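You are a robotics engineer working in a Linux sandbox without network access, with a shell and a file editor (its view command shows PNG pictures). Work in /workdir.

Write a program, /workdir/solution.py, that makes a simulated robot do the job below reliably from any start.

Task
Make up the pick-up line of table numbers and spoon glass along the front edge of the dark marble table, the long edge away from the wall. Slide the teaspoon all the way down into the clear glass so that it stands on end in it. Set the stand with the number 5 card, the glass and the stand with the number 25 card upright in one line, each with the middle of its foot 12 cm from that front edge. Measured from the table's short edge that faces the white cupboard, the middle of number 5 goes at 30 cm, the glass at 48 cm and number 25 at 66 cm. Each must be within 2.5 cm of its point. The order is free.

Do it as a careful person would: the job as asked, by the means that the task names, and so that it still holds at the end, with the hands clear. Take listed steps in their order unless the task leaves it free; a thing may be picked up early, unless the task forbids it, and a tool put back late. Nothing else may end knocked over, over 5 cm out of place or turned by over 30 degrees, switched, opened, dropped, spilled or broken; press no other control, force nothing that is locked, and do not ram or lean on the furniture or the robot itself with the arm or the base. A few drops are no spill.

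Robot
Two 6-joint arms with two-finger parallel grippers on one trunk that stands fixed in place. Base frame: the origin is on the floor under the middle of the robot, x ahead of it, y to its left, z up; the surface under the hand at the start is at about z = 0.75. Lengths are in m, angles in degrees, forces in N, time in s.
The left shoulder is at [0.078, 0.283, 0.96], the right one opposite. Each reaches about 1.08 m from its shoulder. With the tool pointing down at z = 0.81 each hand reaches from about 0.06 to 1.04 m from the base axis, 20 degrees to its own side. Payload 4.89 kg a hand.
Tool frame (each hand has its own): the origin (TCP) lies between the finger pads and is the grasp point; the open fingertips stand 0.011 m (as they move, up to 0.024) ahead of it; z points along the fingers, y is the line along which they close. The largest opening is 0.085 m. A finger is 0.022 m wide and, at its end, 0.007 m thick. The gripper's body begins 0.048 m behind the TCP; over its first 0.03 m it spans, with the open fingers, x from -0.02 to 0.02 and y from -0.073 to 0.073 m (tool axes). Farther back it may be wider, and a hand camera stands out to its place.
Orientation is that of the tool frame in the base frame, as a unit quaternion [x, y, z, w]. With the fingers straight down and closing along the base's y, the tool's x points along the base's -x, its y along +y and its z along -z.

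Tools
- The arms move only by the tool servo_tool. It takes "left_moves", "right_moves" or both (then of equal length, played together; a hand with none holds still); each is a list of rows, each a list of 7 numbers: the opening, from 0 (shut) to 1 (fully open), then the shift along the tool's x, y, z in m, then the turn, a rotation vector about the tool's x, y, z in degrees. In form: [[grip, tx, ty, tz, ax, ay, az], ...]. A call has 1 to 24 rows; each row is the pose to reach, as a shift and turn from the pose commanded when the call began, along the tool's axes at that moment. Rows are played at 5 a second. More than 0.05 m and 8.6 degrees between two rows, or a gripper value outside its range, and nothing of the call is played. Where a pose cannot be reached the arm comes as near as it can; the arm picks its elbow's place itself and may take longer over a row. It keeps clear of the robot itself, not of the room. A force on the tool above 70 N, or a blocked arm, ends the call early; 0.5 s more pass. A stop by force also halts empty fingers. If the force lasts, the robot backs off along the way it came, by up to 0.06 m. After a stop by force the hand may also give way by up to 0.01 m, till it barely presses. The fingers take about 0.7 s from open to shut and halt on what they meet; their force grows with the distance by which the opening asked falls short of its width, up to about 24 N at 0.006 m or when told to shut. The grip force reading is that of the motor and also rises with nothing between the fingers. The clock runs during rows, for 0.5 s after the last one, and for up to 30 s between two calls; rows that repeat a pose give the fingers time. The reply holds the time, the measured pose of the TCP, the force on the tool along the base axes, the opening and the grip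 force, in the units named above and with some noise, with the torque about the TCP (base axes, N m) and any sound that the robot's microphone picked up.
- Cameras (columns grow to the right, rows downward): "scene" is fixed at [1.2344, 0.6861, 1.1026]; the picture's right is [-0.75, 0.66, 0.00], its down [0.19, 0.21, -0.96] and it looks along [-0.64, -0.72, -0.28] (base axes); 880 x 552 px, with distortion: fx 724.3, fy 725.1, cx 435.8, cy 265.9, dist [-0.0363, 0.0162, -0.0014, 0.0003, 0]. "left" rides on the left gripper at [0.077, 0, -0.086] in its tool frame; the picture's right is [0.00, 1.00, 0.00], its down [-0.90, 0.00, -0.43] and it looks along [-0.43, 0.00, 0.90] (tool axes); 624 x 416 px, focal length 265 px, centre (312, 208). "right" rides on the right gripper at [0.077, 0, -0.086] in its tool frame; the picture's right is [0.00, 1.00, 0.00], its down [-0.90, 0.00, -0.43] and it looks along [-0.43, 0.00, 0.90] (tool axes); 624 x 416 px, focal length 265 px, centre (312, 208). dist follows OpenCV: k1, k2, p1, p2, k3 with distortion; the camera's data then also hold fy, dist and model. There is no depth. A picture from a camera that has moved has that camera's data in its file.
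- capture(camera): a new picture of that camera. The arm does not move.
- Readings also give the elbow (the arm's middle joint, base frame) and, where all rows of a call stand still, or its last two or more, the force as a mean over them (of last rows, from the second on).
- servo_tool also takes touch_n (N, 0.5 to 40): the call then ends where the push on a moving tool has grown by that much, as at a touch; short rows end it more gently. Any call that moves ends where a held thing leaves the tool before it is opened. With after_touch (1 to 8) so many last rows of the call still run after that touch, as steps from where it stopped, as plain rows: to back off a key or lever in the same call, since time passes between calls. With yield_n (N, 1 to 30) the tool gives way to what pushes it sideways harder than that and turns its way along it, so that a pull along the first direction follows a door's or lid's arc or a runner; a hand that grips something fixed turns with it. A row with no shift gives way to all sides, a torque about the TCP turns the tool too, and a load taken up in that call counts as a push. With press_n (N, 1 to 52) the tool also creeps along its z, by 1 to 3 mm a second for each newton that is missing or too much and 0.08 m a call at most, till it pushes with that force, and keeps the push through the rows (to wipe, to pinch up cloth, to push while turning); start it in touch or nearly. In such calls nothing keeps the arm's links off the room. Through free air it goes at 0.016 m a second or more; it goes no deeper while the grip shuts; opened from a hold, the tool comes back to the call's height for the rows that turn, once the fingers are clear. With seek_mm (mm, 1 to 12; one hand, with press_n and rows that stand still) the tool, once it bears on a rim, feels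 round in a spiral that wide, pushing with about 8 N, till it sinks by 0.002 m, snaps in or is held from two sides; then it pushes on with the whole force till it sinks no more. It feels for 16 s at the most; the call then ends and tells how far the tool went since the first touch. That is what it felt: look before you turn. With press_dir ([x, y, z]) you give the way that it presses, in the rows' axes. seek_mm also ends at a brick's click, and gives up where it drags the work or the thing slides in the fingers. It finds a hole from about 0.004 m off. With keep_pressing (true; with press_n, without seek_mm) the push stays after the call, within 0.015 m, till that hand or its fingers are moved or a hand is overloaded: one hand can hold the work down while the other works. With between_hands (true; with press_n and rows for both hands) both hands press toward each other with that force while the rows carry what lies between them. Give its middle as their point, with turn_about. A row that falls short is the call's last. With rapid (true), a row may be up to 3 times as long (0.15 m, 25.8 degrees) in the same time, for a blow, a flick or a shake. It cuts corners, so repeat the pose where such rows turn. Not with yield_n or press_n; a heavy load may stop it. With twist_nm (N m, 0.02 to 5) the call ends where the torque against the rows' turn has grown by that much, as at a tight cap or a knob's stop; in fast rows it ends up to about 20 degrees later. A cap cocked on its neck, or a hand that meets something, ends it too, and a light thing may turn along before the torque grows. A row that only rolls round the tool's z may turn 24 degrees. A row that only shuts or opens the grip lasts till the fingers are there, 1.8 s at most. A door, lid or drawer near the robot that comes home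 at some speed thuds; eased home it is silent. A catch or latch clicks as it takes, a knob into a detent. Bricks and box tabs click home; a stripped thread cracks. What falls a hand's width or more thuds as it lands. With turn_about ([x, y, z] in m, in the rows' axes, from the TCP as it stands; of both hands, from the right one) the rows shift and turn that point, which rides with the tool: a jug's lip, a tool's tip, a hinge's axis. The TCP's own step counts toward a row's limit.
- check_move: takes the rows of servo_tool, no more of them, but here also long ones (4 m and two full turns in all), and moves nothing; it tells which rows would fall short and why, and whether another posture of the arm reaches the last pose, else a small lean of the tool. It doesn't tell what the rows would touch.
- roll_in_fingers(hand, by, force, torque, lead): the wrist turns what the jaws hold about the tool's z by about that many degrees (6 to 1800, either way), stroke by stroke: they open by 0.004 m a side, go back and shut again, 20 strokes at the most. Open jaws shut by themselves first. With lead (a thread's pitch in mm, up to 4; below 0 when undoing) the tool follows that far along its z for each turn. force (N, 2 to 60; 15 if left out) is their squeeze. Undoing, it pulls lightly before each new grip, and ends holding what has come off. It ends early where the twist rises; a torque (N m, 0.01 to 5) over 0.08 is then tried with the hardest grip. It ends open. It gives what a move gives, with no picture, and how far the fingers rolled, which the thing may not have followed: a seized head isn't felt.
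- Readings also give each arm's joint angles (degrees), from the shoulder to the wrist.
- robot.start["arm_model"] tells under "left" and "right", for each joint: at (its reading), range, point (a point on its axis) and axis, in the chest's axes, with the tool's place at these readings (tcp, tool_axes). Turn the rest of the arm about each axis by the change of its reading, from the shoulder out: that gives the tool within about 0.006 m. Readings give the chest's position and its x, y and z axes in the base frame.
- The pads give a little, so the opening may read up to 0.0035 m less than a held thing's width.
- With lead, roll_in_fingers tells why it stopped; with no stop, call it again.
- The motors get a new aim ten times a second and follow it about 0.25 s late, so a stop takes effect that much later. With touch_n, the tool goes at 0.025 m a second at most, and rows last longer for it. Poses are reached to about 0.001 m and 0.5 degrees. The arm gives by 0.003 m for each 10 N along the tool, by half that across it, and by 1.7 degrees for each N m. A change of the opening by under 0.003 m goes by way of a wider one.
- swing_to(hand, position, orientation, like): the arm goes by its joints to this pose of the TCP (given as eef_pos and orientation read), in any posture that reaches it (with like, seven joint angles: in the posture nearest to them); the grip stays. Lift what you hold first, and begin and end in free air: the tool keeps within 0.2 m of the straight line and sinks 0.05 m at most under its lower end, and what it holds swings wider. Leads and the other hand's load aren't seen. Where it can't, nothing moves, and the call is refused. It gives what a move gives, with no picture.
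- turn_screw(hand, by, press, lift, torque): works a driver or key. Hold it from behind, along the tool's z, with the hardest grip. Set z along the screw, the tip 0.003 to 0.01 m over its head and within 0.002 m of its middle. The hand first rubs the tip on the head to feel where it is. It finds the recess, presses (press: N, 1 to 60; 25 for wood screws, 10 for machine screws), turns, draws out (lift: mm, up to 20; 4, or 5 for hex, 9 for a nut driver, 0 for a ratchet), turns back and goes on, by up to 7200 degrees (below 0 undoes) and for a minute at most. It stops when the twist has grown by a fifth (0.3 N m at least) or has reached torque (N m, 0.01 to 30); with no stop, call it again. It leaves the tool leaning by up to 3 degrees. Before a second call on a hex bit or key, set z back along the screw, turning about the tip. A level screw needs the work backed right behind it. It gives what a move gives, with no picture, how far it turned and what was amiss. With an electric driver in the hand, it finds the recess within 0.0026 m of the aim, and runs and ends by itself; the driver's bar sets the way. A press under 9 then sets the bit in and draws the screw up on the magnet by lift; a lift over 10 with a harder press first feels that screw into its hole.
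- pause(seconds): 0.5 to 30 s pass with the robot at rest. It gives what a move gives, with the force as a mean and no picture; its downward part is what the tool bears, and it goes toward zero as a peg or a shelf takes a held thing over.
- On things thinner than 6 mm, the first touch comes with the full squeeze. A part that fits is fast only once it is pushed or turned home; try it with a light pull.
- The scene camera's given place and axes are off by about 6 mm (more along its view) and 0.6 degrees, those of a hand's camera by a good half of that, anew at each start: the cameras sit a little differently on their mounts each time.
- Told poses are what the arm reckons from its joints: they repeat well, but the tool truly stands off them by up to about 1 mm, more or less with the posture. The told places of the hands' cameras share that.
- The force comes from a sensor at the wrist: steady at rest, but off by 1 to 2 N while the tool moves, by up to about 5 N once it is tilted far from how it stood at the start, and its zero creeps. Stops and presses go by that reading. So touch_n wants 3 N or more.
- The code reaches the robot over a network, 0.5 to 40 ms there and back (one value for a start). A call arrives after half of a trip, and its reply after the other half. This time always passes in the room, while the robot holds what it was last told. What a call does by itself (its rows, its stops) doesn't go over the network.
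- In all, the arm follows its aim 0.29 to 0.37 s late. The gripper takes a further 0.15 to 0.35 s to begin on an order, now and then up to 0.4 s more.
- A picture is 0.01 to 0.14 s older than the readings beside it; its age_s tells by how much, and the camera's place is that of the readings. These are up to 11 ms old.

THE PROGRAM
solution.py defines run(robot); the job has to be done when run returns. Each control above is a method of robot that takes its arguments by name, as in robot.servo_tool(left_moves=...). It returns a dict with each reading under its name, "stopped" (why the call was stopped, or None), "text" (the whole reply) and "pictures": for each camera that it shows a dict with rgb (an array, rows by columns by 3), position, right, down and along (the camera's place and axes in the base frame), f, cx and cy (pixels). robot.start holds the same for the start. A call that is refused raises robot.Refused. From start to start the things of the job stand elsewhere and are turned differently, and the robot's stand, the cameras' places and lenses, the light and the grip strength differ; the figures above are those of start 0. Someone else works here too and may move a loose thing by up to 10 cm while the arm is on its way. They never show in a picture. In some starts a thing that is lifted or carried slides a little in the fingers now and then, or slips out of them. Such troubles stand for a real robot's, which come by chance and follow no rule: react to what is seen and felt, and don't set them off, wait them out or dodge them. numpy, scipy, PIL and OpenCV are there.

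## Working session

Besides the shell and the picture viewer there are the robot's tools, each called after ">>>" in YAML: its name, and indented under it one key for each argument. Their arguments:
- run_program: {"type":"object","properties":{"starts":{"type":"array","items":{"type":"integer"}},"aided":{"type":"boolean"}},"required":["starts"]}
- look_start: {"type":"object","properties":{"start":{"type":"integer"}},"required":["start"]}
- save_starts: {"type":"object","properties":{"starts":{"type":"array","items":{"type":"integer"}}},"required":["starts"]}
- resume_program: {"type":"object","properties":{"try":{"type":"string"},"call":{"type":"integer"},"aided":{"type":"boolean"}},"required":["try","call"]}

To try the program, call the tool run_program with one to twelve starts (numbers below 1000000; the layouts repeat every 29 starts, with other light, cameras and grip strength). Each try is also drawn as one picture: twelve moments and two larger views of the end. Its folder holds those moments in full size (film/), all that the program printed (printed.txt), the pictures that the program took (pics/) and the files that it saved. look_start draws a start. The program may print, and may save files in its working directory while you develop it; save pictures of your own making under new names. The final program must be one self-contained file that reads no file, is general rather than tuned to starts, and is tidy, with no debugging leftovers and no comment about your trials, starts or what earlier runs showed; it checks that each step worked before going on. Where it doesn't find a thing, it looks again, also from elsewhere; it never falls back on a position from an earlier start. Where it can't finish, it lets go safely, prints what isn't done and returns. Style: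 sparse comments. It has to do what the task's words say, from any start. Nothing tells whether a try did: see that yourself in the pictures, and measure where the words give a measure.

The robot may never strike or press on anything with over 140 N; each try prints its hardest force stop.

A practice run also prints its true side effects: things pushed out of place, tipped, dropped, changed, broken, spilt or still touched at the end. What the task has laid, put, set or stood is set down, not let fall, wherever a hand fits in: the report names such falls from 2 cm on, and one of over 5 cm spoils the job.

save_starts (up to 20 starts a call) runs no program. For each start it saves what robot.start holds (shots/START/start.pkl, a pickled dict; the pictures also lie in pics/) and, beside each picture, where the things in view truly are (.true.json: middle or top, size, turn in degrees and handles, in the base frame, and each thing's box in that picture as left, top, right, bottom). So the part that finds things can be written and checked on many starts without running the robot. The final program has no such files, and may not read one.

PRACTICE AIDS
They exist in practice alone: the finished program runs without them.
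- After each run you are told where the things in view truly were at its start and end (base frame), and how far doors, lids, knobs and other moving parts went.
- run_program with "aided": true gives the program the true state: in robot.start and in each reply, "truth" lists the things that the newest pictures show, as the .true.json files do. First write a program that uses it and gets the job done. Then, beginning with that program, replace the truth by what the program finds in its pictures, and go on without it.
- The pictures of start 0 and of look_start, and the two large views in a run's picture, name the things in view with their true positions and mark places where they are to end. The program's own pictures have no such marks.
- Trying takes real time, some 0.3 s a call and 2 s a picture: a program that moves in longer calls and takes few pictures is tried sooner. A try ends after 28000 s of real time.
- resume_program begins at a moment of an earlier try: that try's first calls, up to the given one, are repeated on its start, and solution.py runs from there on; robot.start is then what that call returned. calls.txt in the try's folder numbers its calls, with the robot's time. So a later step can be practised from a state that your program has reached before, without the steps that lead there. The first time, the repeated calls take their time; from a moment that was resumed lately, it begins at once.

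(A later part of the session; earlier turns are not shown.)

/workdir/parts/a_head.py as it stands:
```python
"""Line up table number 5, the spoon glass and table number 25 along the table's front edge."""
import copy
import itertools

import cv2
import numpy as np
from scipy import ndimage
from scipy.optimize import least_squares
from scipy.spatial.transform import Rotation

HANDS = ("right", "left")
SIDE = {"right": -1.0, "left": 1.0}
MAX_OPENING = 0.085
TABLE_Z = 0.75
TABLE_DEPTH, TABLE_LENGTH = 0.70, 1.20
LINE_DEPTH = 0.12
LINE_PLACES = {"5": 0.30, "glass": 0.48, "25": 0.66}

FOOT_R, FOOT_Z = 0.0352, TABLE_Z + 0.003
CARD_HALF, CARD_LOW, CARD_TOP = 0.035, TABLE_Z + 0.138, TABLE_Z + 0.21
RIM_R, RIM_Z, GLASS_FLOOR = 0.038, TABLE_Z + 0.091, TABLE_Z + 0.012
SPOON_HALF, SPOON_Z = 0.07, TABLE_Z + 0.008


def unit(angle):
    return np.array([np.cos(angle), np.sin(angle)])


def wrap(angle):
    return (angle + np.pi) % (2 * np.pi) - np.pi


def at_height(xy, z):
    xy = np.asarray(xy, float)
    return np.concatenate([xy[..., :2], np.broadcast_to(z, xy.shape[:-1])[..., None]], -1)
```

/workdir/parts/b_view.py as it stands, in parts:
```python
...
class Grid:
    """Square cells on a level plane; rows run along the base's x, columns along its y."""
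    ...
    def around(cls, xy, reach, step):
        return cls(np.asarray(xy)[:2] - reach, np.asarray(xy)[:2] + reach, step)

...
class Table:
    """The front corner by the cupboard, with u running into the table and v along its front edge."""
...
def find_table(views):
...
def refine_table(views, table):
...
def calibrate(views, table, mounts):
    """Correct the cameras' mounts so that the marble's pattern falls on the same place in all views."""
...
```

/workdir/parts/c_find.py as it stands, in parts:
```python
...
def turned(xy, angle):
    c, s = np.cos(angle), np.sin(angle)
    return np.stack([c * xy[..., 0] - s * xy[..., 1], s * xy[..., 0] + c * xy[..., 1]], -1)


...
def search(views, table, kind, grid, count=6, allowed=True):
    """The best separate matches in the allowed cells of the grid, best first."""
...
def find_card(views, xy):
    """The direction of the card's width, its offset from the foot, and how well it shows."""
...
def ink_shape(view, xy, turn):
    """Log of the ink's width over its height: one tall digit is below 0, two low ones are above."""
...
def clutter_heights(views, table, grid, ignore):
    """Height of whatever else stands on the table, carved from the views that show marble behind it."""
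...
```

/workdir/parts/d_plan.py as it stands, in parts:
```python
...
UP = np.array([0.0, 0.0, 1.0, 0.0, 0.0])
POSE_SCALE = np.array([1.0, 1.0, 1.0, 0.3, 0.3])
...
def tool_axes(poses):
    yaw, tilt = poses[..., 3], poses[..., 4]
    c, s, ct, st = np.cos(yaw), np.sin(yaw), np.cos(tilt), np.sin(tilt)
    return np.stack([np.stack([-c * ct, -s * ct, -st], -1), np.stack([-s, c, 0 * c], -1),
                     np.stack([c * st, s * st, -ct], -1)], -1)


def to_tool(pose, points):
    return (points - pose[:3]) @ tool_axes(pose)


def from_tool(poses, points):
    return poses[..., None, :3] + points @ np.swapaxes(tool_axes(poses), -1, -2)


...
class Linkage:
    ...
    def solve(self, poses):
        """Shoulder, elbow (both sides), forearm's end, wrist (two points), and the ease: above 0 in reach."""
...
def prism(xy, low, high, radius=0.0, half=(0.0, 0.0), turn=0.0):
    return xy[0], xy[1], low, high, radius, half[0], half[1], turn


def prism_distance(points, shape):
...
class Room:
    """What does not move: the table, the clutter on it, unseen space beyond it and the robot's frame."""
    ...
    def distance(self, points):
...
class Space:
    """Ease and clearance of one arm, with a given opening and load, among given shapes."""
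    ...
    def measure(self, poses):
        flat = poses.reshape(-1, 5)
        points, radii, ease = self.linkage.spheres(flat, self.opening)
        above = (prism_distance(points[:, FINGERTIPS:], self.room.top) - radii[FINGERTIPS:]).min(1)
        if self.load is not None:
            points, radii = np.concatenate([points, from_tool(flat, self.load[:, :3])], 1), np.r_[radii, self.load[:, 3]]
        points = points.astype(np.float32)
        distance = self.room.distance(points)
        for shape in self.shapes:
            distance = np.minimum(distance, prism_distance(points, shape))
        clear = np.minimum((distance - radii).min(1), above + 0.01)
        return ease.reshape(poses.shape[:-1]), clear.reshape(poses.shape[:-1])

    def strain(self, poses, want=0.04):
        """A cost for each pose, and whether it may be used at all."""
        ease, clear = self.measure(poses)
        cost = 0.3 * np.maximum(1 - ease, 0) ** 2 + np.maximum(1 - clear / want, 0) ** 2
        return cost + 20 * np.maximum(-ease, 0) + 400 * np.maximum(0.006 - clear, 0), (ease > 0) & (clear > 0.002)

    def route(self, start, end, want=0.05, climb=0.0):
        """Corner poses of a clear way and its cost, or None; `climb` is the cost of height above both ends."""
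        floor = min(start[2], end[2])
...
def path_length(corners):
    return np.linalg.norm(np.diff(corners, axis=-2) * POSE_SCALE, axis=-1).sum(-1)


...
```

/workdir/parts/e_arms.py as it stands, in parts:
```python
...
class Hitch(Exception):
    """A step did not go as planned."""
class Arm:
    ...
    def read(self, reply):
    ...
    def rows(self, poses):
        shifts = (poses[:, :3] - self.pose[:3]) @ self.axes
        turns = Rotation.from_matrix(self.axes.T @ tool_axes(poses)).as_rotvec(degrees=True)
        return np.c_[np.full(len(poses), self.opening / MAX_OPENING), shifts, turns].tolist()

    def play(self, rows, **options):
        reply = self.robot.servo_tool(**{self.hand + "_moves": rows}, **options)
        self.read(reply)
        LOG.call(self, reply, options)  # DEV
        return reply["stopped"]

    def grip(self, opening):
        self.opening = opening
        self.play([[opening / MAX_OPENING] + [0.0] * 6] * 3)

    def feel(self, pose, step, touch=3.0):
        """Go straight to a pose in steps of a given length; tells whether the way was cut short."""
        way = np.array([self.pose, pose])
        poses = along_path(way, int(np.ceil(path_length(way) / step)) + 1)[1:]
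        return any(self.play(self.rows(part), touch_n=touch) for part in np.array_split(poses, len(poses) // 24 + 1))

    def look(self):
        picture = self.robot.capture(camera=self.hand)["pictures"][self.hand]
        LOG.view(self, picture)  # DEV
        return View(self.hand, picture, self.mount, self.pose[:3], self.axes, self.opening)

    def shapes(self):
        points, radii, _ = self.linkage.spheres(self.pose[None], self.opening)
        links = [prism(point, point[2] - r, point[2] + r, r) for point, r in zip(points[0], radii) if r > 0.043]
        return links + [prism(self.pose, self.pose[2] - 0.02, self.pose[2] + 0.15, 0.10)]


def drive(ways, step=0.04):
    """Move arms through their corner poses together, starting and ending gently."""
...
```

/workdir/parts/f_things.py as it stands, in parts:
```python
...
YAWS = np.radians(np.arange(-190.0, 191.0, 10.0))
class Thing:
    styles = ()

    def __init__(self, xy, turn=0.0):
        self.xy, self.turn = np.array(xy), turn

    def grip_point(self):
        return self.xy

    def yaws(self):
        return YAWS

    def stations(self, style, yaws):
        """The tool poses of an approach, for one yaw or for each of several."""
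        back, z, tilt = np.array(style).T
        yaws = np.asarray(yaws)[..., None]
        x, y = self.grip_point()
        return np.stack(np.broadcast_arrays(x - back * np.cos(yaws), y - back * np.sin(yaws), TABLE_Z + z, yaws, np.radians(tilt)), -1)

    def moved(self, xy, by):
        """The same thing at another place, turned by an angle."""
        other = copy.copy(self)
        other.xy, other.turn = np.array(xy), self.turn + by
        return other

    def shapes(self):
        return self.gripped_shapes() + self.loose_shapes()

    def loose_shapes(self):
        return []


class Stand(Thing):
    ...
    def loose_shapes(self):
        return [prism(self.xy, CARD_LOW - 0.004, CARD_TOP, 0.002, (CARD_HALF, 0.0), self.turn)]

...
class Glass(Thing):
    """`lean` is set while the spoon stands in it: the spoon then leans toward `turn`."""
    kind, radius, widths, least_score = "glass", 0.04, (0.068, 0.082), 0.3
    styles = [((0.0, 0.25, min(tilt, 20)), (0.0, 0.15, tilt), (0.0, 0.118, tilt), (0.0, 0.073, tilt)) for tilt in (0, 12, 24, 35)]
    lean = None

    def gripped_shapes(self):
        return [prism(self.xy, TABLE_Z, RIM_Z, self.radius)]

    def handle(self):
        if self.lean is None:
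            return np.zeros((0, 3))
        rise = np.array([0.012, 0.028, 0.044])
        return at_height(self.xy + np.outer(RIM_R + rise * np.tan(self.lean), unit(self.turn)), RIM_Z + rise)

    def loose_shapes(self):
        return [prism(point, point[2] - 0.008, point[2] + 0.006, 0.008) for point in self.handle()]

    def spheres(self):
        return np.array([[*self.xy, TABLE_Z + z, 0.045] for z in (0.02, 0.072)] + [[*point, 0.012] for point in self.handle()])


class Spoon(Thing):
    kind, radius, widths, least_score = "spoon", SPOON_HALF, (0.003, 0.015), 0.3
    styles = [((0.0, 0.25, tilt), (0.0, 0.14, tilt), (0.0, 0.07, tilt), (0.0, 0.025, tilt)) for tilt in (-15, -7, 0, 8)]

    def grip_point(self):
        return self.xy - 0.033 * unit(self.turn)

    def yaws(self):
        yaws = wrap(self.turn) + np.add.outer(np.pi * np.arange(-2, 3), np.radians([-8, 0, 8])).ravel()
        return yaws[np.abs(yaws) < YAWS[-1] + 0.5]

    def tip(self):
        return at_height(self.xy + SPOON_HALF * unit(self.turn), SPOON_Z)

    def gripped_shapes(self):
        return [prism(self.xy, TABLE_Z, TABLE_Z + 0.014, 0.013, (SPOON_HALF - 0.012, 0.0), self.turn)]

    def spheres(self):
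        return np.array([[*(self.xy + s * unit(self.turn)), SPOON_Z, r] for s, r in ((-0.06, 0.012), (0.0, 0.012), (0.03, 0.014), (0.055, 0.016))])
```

```bash
cd /workdir; python - <<'E'
p='parts/f_things.py'; s=open(p).read()
s=s.replace('''    def moved(self, xy, by):
        """The same thing at another place, turned by an angle."""
        other = copy.copy(self)
        other.xy, other.turn = np.array(xy), self.turn + by
        return other
''','''    def moved(self, xy, by):
        """The same thing with its grip point at another place, and turned by an angle."""
        other = copy.copy(self)
        other.xy, other.turn = xy + turned(self.xy - self.grip_point(), by), self.turn + by
        return other

    def load(self, grasp):
        spheres = self.spheres()
        return np.c_[to_tool(grasp, spheres[:, :3]), spheres[:, 3]]
''')
s=s.replace("    styles = ()\n","    opening = MAX_OPENING\n")
s=s.replace('''"spoon", SPOON_HALF, (0.003, 0.015), 0.3
''','''"spoon", SPOON_HALF, (0.003, 0.015), 0.3
    opening = 0.03
''')
open(p,'w').write(s)
p='parts/d_plan.py'; s=open(p).read()
s=s.replace('''        if self.load is not None:
            points, radii = np.concatenate([points, from_tool(flat, self.load[:, :3])], 1), np.r_[radii, self.load[:, 3]]
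''','''        if self.load is not None:
            load = from_tool(flat, self.load[:, :3])
            above = np.minimum(above, 2 * (load[..., 2].min(1) - TABLE_Z - 0.015))
            points, radii = np.concatenate([points, load], 1), np.r_[radii, self.load[:, 3]]
''')
s=s.replace('''        cost = 0.3 * np.maximum(1 - ease, 0) ** 2 + np.maximum(1 - clear / want, 0) ** 2
''','''        cost = 0.3 * np.maximum(1 - ease, 0) ** 2 + np.maximum(1 - clear / want, 0) ** 2
        if self.load is not None:
            inward = self.room.table.uv(from_tool(poses, self.load[:, :3]).mean(-2)).min(-1)
            cost += np.clip(1 - inward / 0.07, 0, 2) ** 2
''')
open(p,'w').write(s)
E
cat > parts/g_scene.py <<'E'


# ---------------------------------------------------------------- planning

LIFT = 0.03
SPOON_LEANS = np.radians([12.0, 20.0])
OVERHEAD = ((0.0, 0.27, -5), (0.07, 0.27, 8), (0.15, 0.27, 20))
OBLIQUE = ((0.16, 0.25, 32), (0.22, 0.26, 40), (0.29, 0.27, 43))


def rest_pose(arm):
    return np.array([0.48, 0.54 * SIDE[arm.hand], 1.13, 0.0, 0.0])


def dip_stations(tip, glass, yaws, tilt):
    """Poses that hold a spoon's tip over the glass and then on its floor, and the empty hand's way out."""
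    poses = Thing(glass.xy).stations([(0.006, z - TABLE_Z, np.degrees(tilt)) for z in (RIM_Z + 0.04, GLASS_FLOOR, GLASS_FLOOR)], yaws)
    axes = tool_axes(poses)
    poses[..., :3] -= axes @ tip
    poses[..., 2, :3] += 0.02 * UP[:3] - 0.07 * axes[..., 2, :, 2]
    return poses


class Scene:
    """Where everything stands, and the ways of moving it."""

    def __init__(self, arms, table, room):
        self.arms, self.table, self.room = arms, table, room
        self.things = {}

    def goal(self, name):
        return self.table.xy(LINE_DEPTH, LINE_PLACES[name])

    def other(self, arm):
        return self.arms[1 - self.arms.index(arm)]

    def space(self, arm, other_pose, skip=None, extra=(), opening=MAX_OPENING, load=None):
        shapes = [shape for thing in self.things.values() if thing is not skip for shape in thing.shapes()]
        return Space(arm.linkage, self.room, shapes + list(extra) + self.other(arm).shapes(other_pose), opening, load)

    def blockers(self, thing, xy):
        """The names of the things that leave no room for this one at a place."""
        column = at_height(np.tile(xy, (3, 1)), TABLE_Z + np.array([0.005, 0.1, 0.17]))
        return [name for name, other in self.things.items() if other is not thing
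                and min(prism_distance(column, shape).min() for shape in other.shapes()) < thing.radius + 0.022]

    def grasps(self, arm, thing):
        """Cost, style and yaw of each usable approach."""
        rest = rest_pose(self.other(arm))
        wide, narrow = (self.space(arm, rest, thing, thing.loose_shapes(), opening) for opening in (MAX_OPENING, thing.opening))
        yaws = thing.yaws()
        for style in thing.styles:
            poses = thing.stations(style, yaws)
            cost, usable = wide.strain(poses[:, :-1])
            last_cost, last_usable = narrow.strain(poses[:, -1:] + np.linspace(0, 0.7, 3)[:, None] * (poses[:, -2:-1] - poses[:, -1:]))
            cost = 0.5 * cost.sum(1) + last_cost.max(1) + thing.awkwardness(style, yaws) + 0.03 * np.abs(yaws)
            for index in np.flatnonzero(usable.all(1) & last_usable.all(1)):
                yield cost[index], style, yaws[index]

    def carry_route(self, arm, thing, grasp, start, end):
        space = self.space(arm, rest_pose(self.other(arm)), thing, opening=thing.widths[1], load=thing.load(grasp))
        return space.route(start, end, climb=3.0)

    def best_plan(self, thing, options):
        """Of (cost, arm, style, yaw, end of the carry) options, the cheapest one with its route counted."""
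        plans, tried = [], []
        for cost, arm, style, yaw, end in sorted(options, key=lambda option: option[0]):
            if len(tried) >= 10 or (plans and (len(plans) >= 3 or cost + 0.7 > min(plan[0] for plan in plans))):
                break
            if any(arm is a and abs(yaw - y) < 0.3 and abs(end[3] - e) < 0.3 for a, y, e in tried):
                continue
            tried.append((arm, yaw, end[3]))
            grasp = thing.stations(style, yaw)[-1]
            route = self.carry_route(arm, thing, grasp, grasp + LIFT * UP, end)
            if route is not None:
                plans.append((cost + route[1], arm, style, yaw, end))
        return min(plans, key=lambda plan: plan[0]) if plans else None

    def plan_move(self, thing, goal):
        options = []
        for arm in self.arms:
            space = self.space(arm, rest_pose(self.other(arm)), thing)
            puts = {style: thing.moved(goal, 0.0).stations(style, YAWS)[:, -2:] for style in thing.styles}
            strains = {style: space.strain(puts[style]) for style in puts}
            for cost, style, yaw in self.grasps(arm, thing):
                put_cost, usable = strains[style]
                total = cost + put_cost.sum(1) + 0.12 * np.abs(YAWS - yaw)
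                if thing.kind == "spoon":
                    total += 1 + np.cos(thing.turn + YAWS - yaw)
                index = np.where(usable.all(1), total, np.inf).argmin()
                if usable[index].all():
                    options.append((total[index], arm, style, yaw, puts[style][index, -1] + LIFT * UP))
        return self.best_plan(thing, options)

    def dips(self, arm, tip, tilt, yaws):
        """Costs (infinite where unusable) and stations for lowering a held spoon into the glass."""
        glass = self.things["glass"]
        poses = dip_stations(tip, glass, yaws, tilt)
        space = self.space(arm, rest_pose(self.other(arm)), self.things["spoon"], opening=Spoon.opening)
        space.shapes = [shape for shape in space.shapes if shape not in glass.shapes()]
        cost, usable = space.strain(poses)
        return np.where(usable.all(1), cost.sum(1), np.inf), poses

    def plan_dip(self, spoon):
        options = []
        for arm in self.arms:
            for cost, style, yaw in self.grasps(arm, spoon):
                # With the bowl on the camera's side, tilting the hand up turns the bowl down.
                if np.cos(yaw - spoon.turn) < 0:
                    grasp = spoon.stations(style, yaw)[-1]
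                    for rank, lean in enumerate(SPOON_LEANS):
                        total, poses = self.dips(arm, to_tool(grasp, spoon.tip()), grasp[4] + np.pi / 2 - lean, YAWS)
                        total = total + cost + 0.12 * np.abs(YAWS - yaw) + 0.25 * rank
                        if np.isfinite(total.min()):
                            options.append((total.min(), arm, style, yaw, poses[total.argmin(), 0]))
        return self.best_plan(spoon, options)

    def spare_places(self, thing):
        """Free places off the line where a thing can wait, the nearest first."""
        u, v = np.meshgrid(np.arange(0.1, 0.37, 0.04), np.arange(0.1, 1.05, 0.04))
        places = self.table.xy(u.ravel(), v.ravel())
        others = [self.goal(name) for name in LINE_PLACES] + [other.xy for other in self.things.values() if other is not thing]
        room = np.minimum(np.linalg.norm(places[:, None] - others, axis=-1).min(1) - 0.04,
                          self.room.distance(at_height(places, TABLE_Z + 0.01))) - thing.radius
        cost = np.linalg.norm(places - thing.xy, axis=1) + 6 * np.maximum(0.09 - room, 0) + np.maximum(places[:, 0] - 0.75, 0)
        return places[np.argsort(cost)[:9:3]]

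    def viewpoints(self, arm, other_pose, xy, styles, dislike):
        """Usable poses that look at a place, as (cost, pose); `dislike` prices the yaw."""
        poses = Thing(xy).stations(styles, YAWS).reshape(-1, 5)
        space = self.space(arm, other_pose)
        cost, usable = space.strain(poses, 0.07)
        eyes = from_tool(poses, CAMERA_AT[None])
        sight = eyes + np.linspace(0, 0.8, 17)[:, None] * (at_height(xy, TABLE_Z + 0.05) - eyes)
        hidden = np.min([prism_distance(sight, shape) for shape in space.shapes if np.hypot(*(shape[:2] - xy)) > 0.06]
                        + [self.room.distance(sight)], (0, 2))
        cost = cost + np.clip(1 - hidden / 0.04, 0, 1) + dislike(poses[:, 3]) + 0.3 * np.linalg.norm((poses - arm.pose) * POSE_SCALE, axis=1)
        cost += 0.15 * np.tile(np.arange(len(styles)), len(YAWS))
        return [(cost[index], poses[index]) for index in np.flatnonzero(usable)]
E
python - <<'E'
p='/workdir/parts/f_things.py'; s=open(p).read()
s=s.replace('''    def stations(self, style, yaws):''','''    def awkwardness(self, style, yaws):
        return 0.0

    def stations(self, style, yaws):''')
s=s.replace('''    lean = None

''','''    lean = None

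    def awkwardness(self, style, yaws):
        return style[-1][2] / 100 + (0.0 if self.lean is None else 2 * np.abs(np.sin(yaws - self.turn)))

''')
s=s.replace('''    def tip(self):''','''    def awkwardness(self, style, yaws):
        return abs(style[-1][2] + 7 * np.sign(-np.cos(yaws - self.turn))) / 40 + 4 * np.abs(np.sin(yaws - self.turn))

    def tip(self):''')
open(p,'w').write(s)
p='/workdir/parts/e_arms.py'; s=open(p).read()
s=s.replace('''    def shapes(self):
        points, radii, _ = self.linkage.spheres(self.pose[None], self.opening)
        links = [prism(point, point[2] - r, point[2] + r, r) for point, r in zip(points[0], radii) if r > 0.043]
        return links + [prism(self.pose, self.pose[2] - 0.02, self.pose[2] + 0.15, 0.10)]
''','''    def shapes(self, pose):
        points, radii, _ = self.linkage.spheres(pose[None], self.opening)
        hand = from_tool(pose, np.array([[0.0, 0.0, -0.025], [0.025, 0.0, -0.095]]))
        spheres = [(point, r) for point, r in zip(points[0], radii) if r > 0.043] + [(point, 0.075) for point in hand]
        return [prism(point, point[2] - r, point[2] + r, r) for point, r in spheres]
''')
open(p,'w').write(s)
p='/workdir/parts/a_head.py'; s=open(p).read()
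s=s.replace("MAX_OPENING = 0.085\n","MAX_OPENING = 0.085\nCAMERA_AT = np.array([0.077, 0.0, -0.086])\n")
open(p,'w').write(s)
E
cat > parts/h_job.py <<'E'


# ---------------------------------------------------------------- the job

# Rows of (u, v, yaw, tilt) for the right hand and for the left.
SWEEP = (((0.11, 0.13, 0, -8), (0.11, 0.70, 0, -8)), ((0.11, 0.42, 0, -8), (0.11, 1.0, 0, -8)),
         ((0.27, 0.46, -50, 0), (0.27, 1.0, -60, 0)), ((0.31, 0.36, 10, 10), (0.31, 0.84, -10, 10)),
         ((0.27, 0.13, 60, 0), (0.27, 0.66, 50, 0)))
TOLERANCE = 0.014


class Job:
    def __init__(self, robot):
        self.arms = [Arm(robot, hand) for hand in HANDS]
        self.scene = None

    # ---- looking

    def look_with_both(self, poses):
        ways = {}
        for arm, pose in zip(self.arms, poses):
            easy = np.r_[0.6, arm.linkage.base[1], pose[2:]]
            nearer = pose + np.linspace(0, 1, 40)[:, None] * (easy - pose)
            ways[arm] = nearer[np.argmax(arm.linkage.solve(nearer)[1] > 0.3)]
        drive(ways)
        return [arm.look() for arm in self.arms]

    def survey(self):
        drive({arm: np.r_[arm.pose[:2], 1.1, arm.pose[3:]] for arm in self.arms})
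        views = self.look_with_both([np.array([0.56, y, 1.12, 0.0, np.radians(-15)]) for y in (-0.35, 0.25)])
        table = find_table(views)
        if table is None:
            raise Hitch("the table was not found")
        for pair in SWEEP:
            views += self.look_with_both([np.r_[table.xy(u, v), 1.07, np.radians([yaw, tilt])] for u, v, yaw, tilt in pair])
        if not calibrate(views, table, {arm.hand: arm.mount for arm in self.arms}):
            raise Hitch("the marble showed too little")
        table = refine_table(views, table)
        if table is None:
            raise Hitch("the table's edges were not found")
        grid = table.grid(0.0015, 0.04)
        stands = []
        for score, xy, _ in search(views, table, "stand", grid, 12):
            turn, _, card = find_card(views, xy)
            if score > 0.4 and card > 0.4:
                stands.append(Stand(xy, turn))
        glass = Glass(search(views, table, "glass", grid, 12)[0][1])
        spoon = Spoon(*search(views, table, "spoon", grid, 12)[0][1:])
        ignore = [(thing.xy, thing.radius + 0.02) for thing in stands[:2] + [glass, spoon]]
        grid = table.grid(0.005)
        room = Room(table, grid, clutter_heights(views, table, grid, ignore), [arm.linkage.base for arm in self.arms])
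        self.scene = Scene(self.arms, table, room)
        self.scene.things = {"glass": glass, "spoon": spoon, "a": stands[0], "b": stands[1]}
        shapes = {name: self.read_card(self.scene.things[name], views) for name in "ab"}
        for name, number in zip(sorted(shapes, key=shapes.get), ("5", "25")):
            self.scene.things[number] = self.scene.things.pop(name)
        LOG.scene(self)  # DEV

    def read_card(self, stand, views):
        for attempt in range(3):
            turn, shift, _ = find_card(views, stand.xy)
            shapes = []
            for view in views:
                sight = view.pose()[0] - at_height(stand.xy, CARD_TOP - CARD_HALF)
                if abs(sight[:2] @ unit(turn + np.pi / 2)) > 0.4 * np.linalg.norm(sight) and np.linalg.norm(sight) < 0.5:
                    shapes.append(ink_shape(view, stand.xy + shift, turn))
            shapes = [shape for shape in shapes if shape is not None]
            LOG.say("card", shapes)  # DEV
            if shapes:
                return np.median(shapes)
            views = views + [self.look_at(stand.xy, OBLIQUE, lambda yaws: 3 * np.abs(np.cos(yaws - turn)))]
        raise Hitch("a card could not be read")

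    def look_at(self, xy, styles, dislike=lambda yaws: 0.0):
        """Bring the handier arm to a viewpoint and take a picture."""
        options = [(cost, pose, arm) for arm in self.arms
                   for cost, pose in self.scene.viewpoints(arm, rest_pose(self.scene.other(arm)), xy, styles, dislike)]
        if not options:
            raise Hitch("there is no viewpoint")
        _, pose, arm = min(options, key=lambda option: option[0])
        self.rest(self.scene.other(arm))
        self.travel(arm, pose)
        return arm.look()

    def locate(self, thing, views):
        """Update a thing's place from pictures; gives how far it was off, or None if it did not show."""
        for reach in (0.015, 0.14):
            grid = Grid.around(thing.xy, reach + 0.08, 0.0015)
            allowed = np.linalg.norm(grid.xy - thing.xy, axis=-1) < reach
            found = search(views, self.scene.table, thing.kind, grid, 4, allowed)
            LOG.found(thing, reach, found)  # DEV
            if found and found[0][0] > thing.least_score:
                _, xy, turn = found[0]
                off = np.linalg.norm(xy - thing.xy)
                if thing.kind == "spoon":
                    off, thing.turn = off + 0.05 * abs(wrap(turn - thing.turn)), thing.turn + wrap(turn - thing.turn)
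                thing.xy = xy
                return off
        return None

    def find_again(self, thing):
        views, yaws = [], []
        for attempt in range(4):
            views.append(self.look_at(thing.xy, OVERHEAD, lambda y: sum(2 * np.exp(-(y - old) ** 2 / 0.5) for old in yaws)))
            yaws.append(next(arm.pose[3] for arm in self.arms if arm.hand == views[-1].hand))
            if self.locate(thing, views) is not None:
                return
        raise Hitch(f"the {thing.kind} was not found again")

    # ---- moving

    def travel(self, arm, pose):
        route = self.scene.space(arm, self.scene.other(arm).pose).route(arm.pose, pose)
        if route is None:
            raise Hitch("there is no clear way for the hand")
        drive({arm: route[0][1:]})

    def rest(self, arm):
        if path_length(np.array([arm.pose, rest_pose(arm)])) > 0.01:
            self.travel(arm, rest_pose(arm))

    def pick(self, arm, thing, style, yaw):
        """Approach, look and shut the fingers; gives the grasp's yaw."""
        self.rest(self.scene.other(arm))
        for index in range(len(style) - 1):
            station = thing.stations(style, yaw)[index]
            if index == len(style) - 2 and thing.kind != "stand":
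                drive({arm: station})
            else:
                self.travel(arm, station)
            turn = thing.turn
            off = self.locate(thing, [arm.look()])
            if off is None or off > 0.012:
                raise Hitch(f"the {thing.kind} is not where it was")
            if thing.kind == "spoon":
                yaw += thing.turn - turn
        before, grasp = thing.stations(style, yaw)[-2:]
        arm.opening = thing.opening
        drive({arm: before})
        if thing.kind == "spoon":
            drive({arm: grasp + 0.008 * UP}, 0.015)
            if not arm.feel(grasp - 0.006 * UP, 0.001):
                raise Hitch("the fingers did not meet the table")
            arm.play(arm.rows(arm.pose[None] + 0.002 * UP) * 2)
        elif arm.feel(grasp, 0.005 if thing.kind == "stand" else 0.003):
            drive({arm: before}, 0.015)
            raise Hitch(f"the fingers met something on their way to the {thing.kind}")
        arm.grip(0.0)
        if not thing.widths[0] < arm.width < thing.widths[1]:
            arm.grip(thing.opening)
            drive({arm: before}, 0.015)
            arm.grip(MAX_OPENING)
            raise Hitch(f"the fingers missed the {thing.kind}")
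        return yaw

    def move(self, thing, goal, plan):
        _, arm, style, yaw, end = plan
        yaw = self.pick(arm, thing, style, yaw)
        grasp = arm.pose
        end = np.r_[end[:2], grasp[2] + LIFT, end[3:]]
        route = self.scene.carry_route(arm, thing, grasp, grasp + LIFT * UP, end)
        drive({arm: grasp + LIFT * UP}, 0.012)
        arm.look()  # DEV
        drive({arm: route[0][1:]}, 0.022)
        arm.look()  # DEV
        arm.feel(end - (LIFT + 0.005) * UP, 0.002)
        vars(thing).update(vars(thing.moved(goal, arm.pose[3] - yaw)))
        arm.grip(thing.opening)
        drive({arm: thing.stations(style, arm.pose[3])[1 if thing.kind == "glass" else -2]}, 0.015)
        arm.opening = MAX_OPENING
        self.locate(thing, [arm.look()])
        self.rest(arm)

    def dip(self, spoon, plan):
        _, arm, style, yaw, end = plan
        glass, watcher = self.scene.things["glass"], self.scene.other(arm)
        self.pick(arm, spoon, style, yaw)
        grasp = arm.pose
        tip = to_tool(grasp, spoon.tip())
        route = self.scene.carry_route(arm, spoon, grasp, grasp + LIFT * UP, end)
        drive({arm: grasp + LIFT * UP}, 0.012)
        arm.look()  # DEV
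        drive({arm: route[0][1:]}, 0.025)
        arm.look()  # DEV
        del self.scene.things["spoon"]
        points = self.scene.viewpoints(watcher, arm.pose, glass.xy, OBLIQUE[1:], lambda yaws: np.abs(np.cos(yaws - end[3])))
        self.travel(watcher, min(points, key=lambda point: point[0])[1])
        self.locate(glass, [watcher.look()])
        over, down, away = dip_stations(tip, glass, end[3], end[4])
        drive({arm: over - 0.025 * UP}, 0.015)
        arm.feel(down + 0.012 * UP, 0.004)
        arm.feel(down - 0.008 * UP, 0.001)
        arm.look(), watcher.look()  # DEV
        arm.grip(Spoon.opening)
        drive({arm: away}, 0.015)
        arm.grip(MAX_OPENING)
        arm.look(), watcher.look()  # DEV
        glass.turn, glass.lean = end[3], np.radians(32)
        self.rest(watcher)
        self.rest(arm)

    # ---- deciding

    def misplaced(self):
        things = self.scene.things
        return [name for name in ("glass", "5", "25") if np.linalg.norm(things[name].xy - self.scene.goal(name)) > TOLERANCE]

    def steps(self):
        """What could be done next, the most useful first, as (thing, goal); the spoon's goal is None."""
        scene, todo = self.scene, self.misplaced()
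        blockers = {name: scene.blockers(scene.things[name], scene.goal(name)) for name in todo}
        free = [(scene.things[name], scene.goal(name)) for name in todo if not blockers[name]]
        dip = [(scene.things["spoon"], None)] if "spoon" in scene.things else []
        if "glass" not in todo or blockers["glass"] == ["spoon"]:
            yield from dip
        yield from free
        for name in dict.fromkeys(sum(blockers.values(), []) + ["spoon"] * len(dip)):
            yield from ((scene.things[name], place) for place in scene.spare_places(scene.things[name]))

    def step(self):
        for thing, goal in self.steps():
            plan = self.scene.plan_dip(thing) if goal is None else self.scene.plan_move(thing, goal)
            LOG.plan(thing, goal, plan)  # DEV
            if plan is not None:
                return self.dip(thing, plan) if goal is None else self.move(thing, goal, plan)
        raise Hitch("nothing that is left to do is within reach")

    def work(self):
        self.survey()
        for _ in range(8):
            if not self.misplaced() and "spoon" not in self.scene.things:
                break
            try:
                self.step()
            except Hitch as hitch:
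                print("Trying again:", hitch)
        for k in range(2):  # DEV
            self.look_at(self.scene.things["glass"].xy, OVERHEAD, lambda y: 2 * np.abs(y - (k - 0.5) * 1.4))  # DEV
        for arm in self.arms:
            self.rest(arm)


def run(robot):
    LOG.begin(robot)  # DEV
    try:
        Job(robot).work()
    except Hitch as hitch:
        print("Not done:", hitch)
    finally:  # DEV
        LOG.end()  # DEV
E
cat > devlog.py <<'E'


class Log:
    def begin(s, robot):
        import time
        s.views, s.start, s.truth, s.robot, s.n, s.lines = [], robot.start, {}, robot, 0, []
        s.t0 = time.time(); s.extra = {}
        s.note(robot.start)
        real = robot.capture
        outer = s
        class R:
            pass
        def capture(**k):
            r = real(**k); outer.note(r); outer.last_truth = r.get('truth'); return r
        try: robot.capture = capture
        except Exception as e: print('nopatch', e)
        s.last_truth = None
    def note(s, r):
        for t in r.get('truth') or []:
            s.truth.setdefault(t['name'], []).append(t)
    def say(s, *a):
        s.lines.append(' '.join(str(x) for x in a))
    def call(s, arm, r, options):
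        s.n += 1
        p = arm.pose
        s.say(f"  t{r['clock']:.1f} {arm.hand[0]} {p[0]:.4f} {p[1]:.4f} {p[2]:.4f} y{np.degrees(p[3]):.1f} t{np.degrees(p[4]):.1f} w{arm.width:.4f} g{arm.squeeze} F{arm.force.tolist()} M{arm.moment.tolist()}", options or '', r['stopped'] or '', '|' + r['text'][-150:] if r['stopped'] or 'reach' in r['text'] or 'sound' in r['text'].lower() else '')
        s.extra['reply'] = r
    def view(s, arm, picture):
        p = dict(picture); p.update(hand=arm.hand, tcp=arm.pose[:3].copy(), quat=Rotation.from_matrix(arm.axes).as_quat(), opening=arm.opening, width=arm.width, truth=s.last_truth, pose=arm.pose.copy(), mount=arm.mount.copy())
        p['rgb'] = cv2.imencode('.png', np.asarray(p['rgb'], np.uint8))[1]
        s.views.append(p); s.say(f' view {len(s.views) - 1} {arm.hand}')
    def true(s, thing):
        name = dict(stand='table number', glass='tumbler', spoon='teaspoon')[thing.kind]
        c = [t for t in s.last_truth or [] if t['name'] == name]
        return min(c, key=lambda t: np.linalg.norm(np.array(t['centre'][:2]) - thing.xy)) if c else None
    def found(s, thing, reach, found):
        t = s.true(thing)
        out = ''
        for sc, xy, turn in found[:2]:
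            out += f' [{sc:.2f} off {1e3 * np.linalg.norm(xy - thing.xy):.1f}'
            if t: out += f" err {np.round(1e3 * (xy - t['centre'][:2]), 1)}" + (f" {np.degrees(wrap(turn - np.radians(t['yaw']))):.1f}deg" if thing.kind == 'spoon' else '')
            out += ']'
        s.say(' found', thing.kind, reach, out)
    def scene(s, job):
        sc = job.scene
        s.extra['table'] = (sc.table.corner, sc.table.angle); s.extra['mounts'] = {a.hand: a.mount.copy() for a in job.arms}
        s.say('table', sc.table.corner, np.degrees(sc.table.angle), {k: (np.round(t.xy, 3).tolist(), round(np.degrees(t.turn))) for k, t in sc.things.items()})
    def plan(s, thing, goal, plan):
        import time
        s.say(f'PLAN {thing.kind} {np.round(thing.xy, 3)} -> {None if goal is None else np.round(goal, 3)}', plan and f'cost {plan[0]:.2f} {plan[1].hand} tilt {plan[2][-1][2]} yaw {np.degrees(plan[3]):.0f} -> {np.degrees(plan[4][3:]).round()}', f'real {time.time() - s.t0:.0f}')
    def end(s):
        import pickle
        pickle.dump(dict(views=s.views, start={k: v for k, v in s.start.items() if k != 'pictures'}, extra={k: v for k, v in s.extra.items() if k != 'reply'}), open('data.pkl', 'wb'))
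        open('log.txt', 'w').write('\n'.join(s.lines) + '\n')


LOG = Log()
E
cat > build.py <<'E'
import glob,sys
src=''.join(open(f).read() for f in sorted(glob.glob('/workdir/parts/*.py')))
if 'final' in sys.argv:
    src=''.join(l for l in src.splitlines(True) if not l.rstrip().endswith('# DEV'))
else:
    src+=open('/workdir/devlog.py').read()
open('/workdir/solution.py','w').write(src)
compile(src,'solution.py','exec'); print(len(src.splitlines()),'lines')
E
python build.py
cat > t11.py <<'E'
# offline planning on the 29 layouts with true places (clutter from truth boxes)
from dev import *
exec(open('devlog.py').read())
class FakeRobot:
    def __init__(s,start): s.start=start
def layout(s):
    st=pickle.load(open(f'shots/{s}/start.pkl','rb')); th={}
    for c in ['scene','right','left']:
        for t in json.load(open(f'shots/{s}/pics/000_{c}.true.json'))['things']:
            cc=t.get('centre',t.get('top')); n=t['name']
            if n=='table number': n+='R' if cc[1]<0 else 'L'
            th[n]=t
    T=th['dark marble table']['top']; table=Table((T[0]-.351,T[1]-.602),0.0)
    job=Job(FakeRobot(st)); grid=table.grid(0.005); H=np.zeros(grid.shape)
    if 'standing paper napkin' in th:
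        H[np.abs(grid.xy-th['standing paper napkin']['centre'][:2]).max(-1)<0.08]=0.13
    sc=job.scene=Scene(job.arms,table,Room(table,grid,H,[a.linkage.base for a in job.arms]))
    g=lambda n:(th[n]['centre'][:2],np.radians(th[n].get('yaw',0)))
    sc.things={'glass':Glass(g('tumbler')[0]),'spoon':Spoon(*g('teaspoon')),'5':Stand(*g('table numberR')),'25':Stand(*g('table numberL'))}
    for a in job.arms: a.pose=rest_pose(a)
    return job
def simulate(job):
    sc=job.scene; out=[]
    for k in range(8):
        if not job.misplaced() and 'spoon' not in sc.things: return out,True
        for thing,goal in job.steps():
            t=time.time()
            plan=sc.plan_dip(thing) if goal is None else sc.plan_move(thing,goal)
            if plan is None: out.append(f'{thing.kind} NOPLAN'); continue
            c,arm,style,yaw,end=plan
            out.append(f"{thing.kind} {arm.hand[0]} c{c:.1f} t{style[-1][2]} y{np.degrees(yaw):.0f}>{np.degrees(end[3]):.0f} {time.time()-t:.0f}s")
            if goal is None:
                del sc.things['spoon']; sc.things['glass'].turn=end[3]; sc.things['glass'].lean=0.56; out[-1]+=f' T{np.degrees(end[4]):.0f}'
            else: vars(thing).update(vars(thing.moved(goal,end[3]-yaw)))
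            break
        else: return out,False
    return out,False
if __name__=='__main__':
    for s in map(int,sys.argv[1:]):
        try: job=layout(s)
        except KeyError as e: print(s,'missing',e); continue
        out,ok=simulate(job); print(s,ok,' | '.join(out),flush=True)
E
(OMP_NUM_THREADS=1 python t11.py $(seq 0 2 28) > o1.txt 2>&1 &  OMP_NUM_THREADS=1 python t11.py $(seq 1 2 28) > o2.txt 2>&1; wait); cat o1.txt o2.txt
```

```text
1338 lines
0 True spoon l c1.3 t-7 y61>-20 1s T71 | glass l c1.0 t24 y-20>50 0s | stand r c0.2 t55 y90>90 0s | stand l c0.2 t55 y-60>-60 0s
2 True glass l c0.1 t0 y0>0 0s | spoon l c1.2 t0 y64>10 0s T78 | stand r c0.1 t55 y10>10 0s | stand l c0.3 t55 y-50>-50 0s
4 True spoon l c0.7 t-7 y-96>-60 1s T71 | glass l c0.4 t12 y-60>-60 0s | stand r c0.3 t55 y-20>-20 0s | stand l c0.4 t55 y-40>-40 0s
6 True glass r c0.1 t0 y0>0 0s | spoon l c1.3 t-7 y134>10 0s T71 | stand r c0.3 t55 y40>50 0s | stand r c0.2 t55 y0>0 0s
8 True glass l c0.6 t24 y-50>-50 0s | spoon l c1.0 t-7 y77>10 0s T71 | stand r c0.2 t55 y50>50 0s | stand l c0.4 t55 y-90>-90 0s
10 True glass l c0.7 t24 y30>30 0s | spoon l c0.6 t-7 y21>10 0s T71 | stand r c0.2 t55 y-30>-30 0s | stand l c0.3 t55 y0>0 0s
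12 True glass l c0.8 t24 y-10>-10 0s | spoon l c1.2 t-7 y132>10 0s T71 | stand r c0.1 t55 y40>40 0s | stand l c0.5 t55 y30>30 0s
14 True glass l c0.5 t12 y0>0 0s | spoon l c0.8 t-7 y61>10 1s T71 | stand r c0.1 t55 y0>0 0s | stand l c0.4 t55 y30>30 0s
16 False glass NOPLAN | stand l c0.2 t65 y-20>-20 0s | glass NOPLAN | stand l c0.3 t55 y-40>-40 0s | glass NOPLAN | spoon l c4.5 t-15 y6>0 0s | glass NOPLAN | spoon l c0.1 t-7 y8>0 0s | glass NOPLAN | spoon l c0.0 t-7 y0>0 0s | glass NOPLAN | spoon l c0.0 t-7 y0>0 0s | glass NOPLAN | spoon l c0.0 t-7 y0>0 0s | glass NOPLAN | spoon l c0.0 t-7 y0>0 0s
18 True glass l c0.4 t12 y-20>-20 0s | spoon l c1.0 t0 y-58>-40 0s T78 | stand r c0.4 t55 y80>80 0s | stand l c0.3 t55 y-30>-30 0s
20 True glass l c0.6 t24 y-20>-20 0s | spoon l c1.6 t-7 y26>0 0s T71 | stand r c0.1 t55 y90>90 0s | stand l c0.4 t55 y-70>-70 0s
22 True glass l c0.4 t0 y0>0 0s | spoon r c2.2 t-15 y78>60 0s T63 | stand r c0.2 t55 y50>50 0s | stand l c0.4 t55 y-30>-30 0s
24 False glass l c0.5 t0 y0>0 0s | spoon NOPLAN | stand r c0.3 t65 y40>40 0s | spoon NOPLAN | stand l c0.5 t55 y-50>-50 0s | spoon NOPLAN | spoon NOPLAN | spoon NOPLAN | spoon NOPLAN
26 True glass r c0.1 t0 y0>0 0s | spoon l c2.5 t-15 y158>80 1s T63 | stand r c0.4 t55 y60>60 0s | stand l c0.4 t55 y-60>-60 0s
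28 True glass l c0.9 t24 y-10>-10 0s | spoon l c0.8 t-7 y21>-10 0s T71 | stand l c0.3 t55 y0>0 0s | stand r c0.3 t55 y10>10 0s
1 True glass l c0.3 t0 y0>0 0s | spoon l c0.7 t-7 y50>10 1s T71 | stand r c0.2 t55 y90>90 0s | stand l c0.4 t55 y-100>-100 0s
3 True glass l c0.3 t0 y0>0 0s | spoon l c1.6 t-15 y142>10 1s T63 | stand r c0.2 t55 y80>80 0s | stand l c0.5 t55 y30>30 0s
5 False glass l c0.4 t0 y0>0 0s | spoon NOPLAN | stand r c0.2 t55 y0>0 0s | spoon NOPLAN | stand l c0.4 t55 y-30>-30 0s | spoon NOPLAN | spoon NOPLAN | spoon NOPLAN | spoon NOPLAN
7 True spoon r c1.2 t-7 y126>10 1s T71 | glass r c1.3 t12 y-10>-10 0s | stand r c0.3 t55 y50>50 0s | stand l c0.3 t55 y-50>-50 0s
9 True glass r c0.1 t0 y0>0 0s | spoon l c0.9 t0 y22>10 0s T78 | stand r c0.2 t55 y100>100 0s | stand l c0.3 t55 y-90>-90 0s
11 True glass l c0.9 t12 y-30>-30 0s | spoon l c1.7 t0 y-121>-30 1s T78 | stand r c0.2 t55 y-20>-20 0s | stand l c0.2 t55 y30>30 0s
13 True glass l c0.3 t0 y-50>-50 0s | spoon l c0.8 t-7 y-126>-130 1s T71 | stand r c0.3 t55 y90>90 0s | stand l c0.4 t55 y20>20 0s
15 False glass r c0.1 t0 y0>0 0s | spoon NOPLAN | stand r c0.2 t55 y0>0 0s | spoon NOPLAN | stand l c0.3 t55 y-100>-100 0s | spoon NOPLAN | spoon NOPLAN | spoon NOPLAN | spoon NOPLAN
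17 True glass r c0.1 t0 y0>0 0s | spoon r c1.5 t0 y90>50 1s T78 | stand r c0.2 t55 y90>90 0s | stand r c0.2 t55 y10>10 0s
19 True glass r c0.1 t0 y0>0 0s | spoon r c1.0 t-7 y153>120 1s T71 | stand l c0.1 t55 y-10>-10 0s | stand l c0.3 t55 y0>0 0s
21 True glass r c0.2 t0 y0>0 0s | spoon l c0.7 t-7 y29>10 1s T71 | stand r c0.3 t55 y-50>-30 0s | stand l c0.2 t55 y-50>-50 0s
23 True glass l c0.4 t0 y0>0 0s | spoon l c0.7 t-7 y25>10 0s T71 | stand r c0.2 t55 y10>10 0s | stand l c0.5 t55 y50>30 0s
25 True spoon l c1.8 t-15 y-75>-90 1s T55 | glass r c3.3 t0 y40>40 0s | stand r c0.4 t55 y80>100 0s | stand l c0.6 t55 y-70>-110 0s
27 True glass r c0.3 t0 y-40>-40 0s | spoon l c1.5 t-7 y140>0 1s T71 | stand r c0.3 t65 y-40>-30 0s | stand r c0.1 t55 y-20>-20 0s
```

>>> run_program:
  starts: [1]
  aided: true

```text
start 1: the program ran to its end; ended at 136 s after 72 calls; force stops 0; side effects: none; picture: runs/006_start1/film.png
truly, at the start (base frame, m): teaspoon middle [0.606, 0.237, 0.757], turned -130.0 degrees; glass top [0.855, 0.226, 0.762], turned 170.0 degrees; tumbler middle [0.855, 0.226, 0.796], turned 170.0 degrees; dark marble table top [0.901, 0.124, 0.75], turned -90.0 degrees; table number middle [0.756, 0.454, 0.855], turned 173.0 degrees; table number middle [0.778, -0.249, 0.855], turned 20.0 degrees
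truly, at the end (base frame, m): teaspoon middle [0.766, -0.021, 0.757], turned -139.0 degrees; glass top [0.669, -0.001, 0.762], turned 170.0 degrees; tumbler middle [0.669, -0.001, 0.796], turned 170.0 degrees; dark marble table top [0.901, 0.124, 0.75], turned -90.0 degrees; table number middle [0.756, 0.454, 0.855], turned 173.0 degrees; table number middle [0.778, -0.249, 0.855], turned 20.0 degrees
truly, parts that move: spray bottle trigger turns from 0 (shut) to 20 (open) degrees: -0 at the start, -0 to -0 on the way, -0 at the end
Trying again: the move was stopped: stopped in row 15 (left hand): the held thing left the tool; the commanded pose is now the measured one
Trying again: the spoon is not where it was
Trying again: the spoon is not where it was
Trying again: the spoon is not where it was
Trying again: the spoon is not where it was
Trying again: the spoon is not where it was
Trying again: the spoon is not where it was
```

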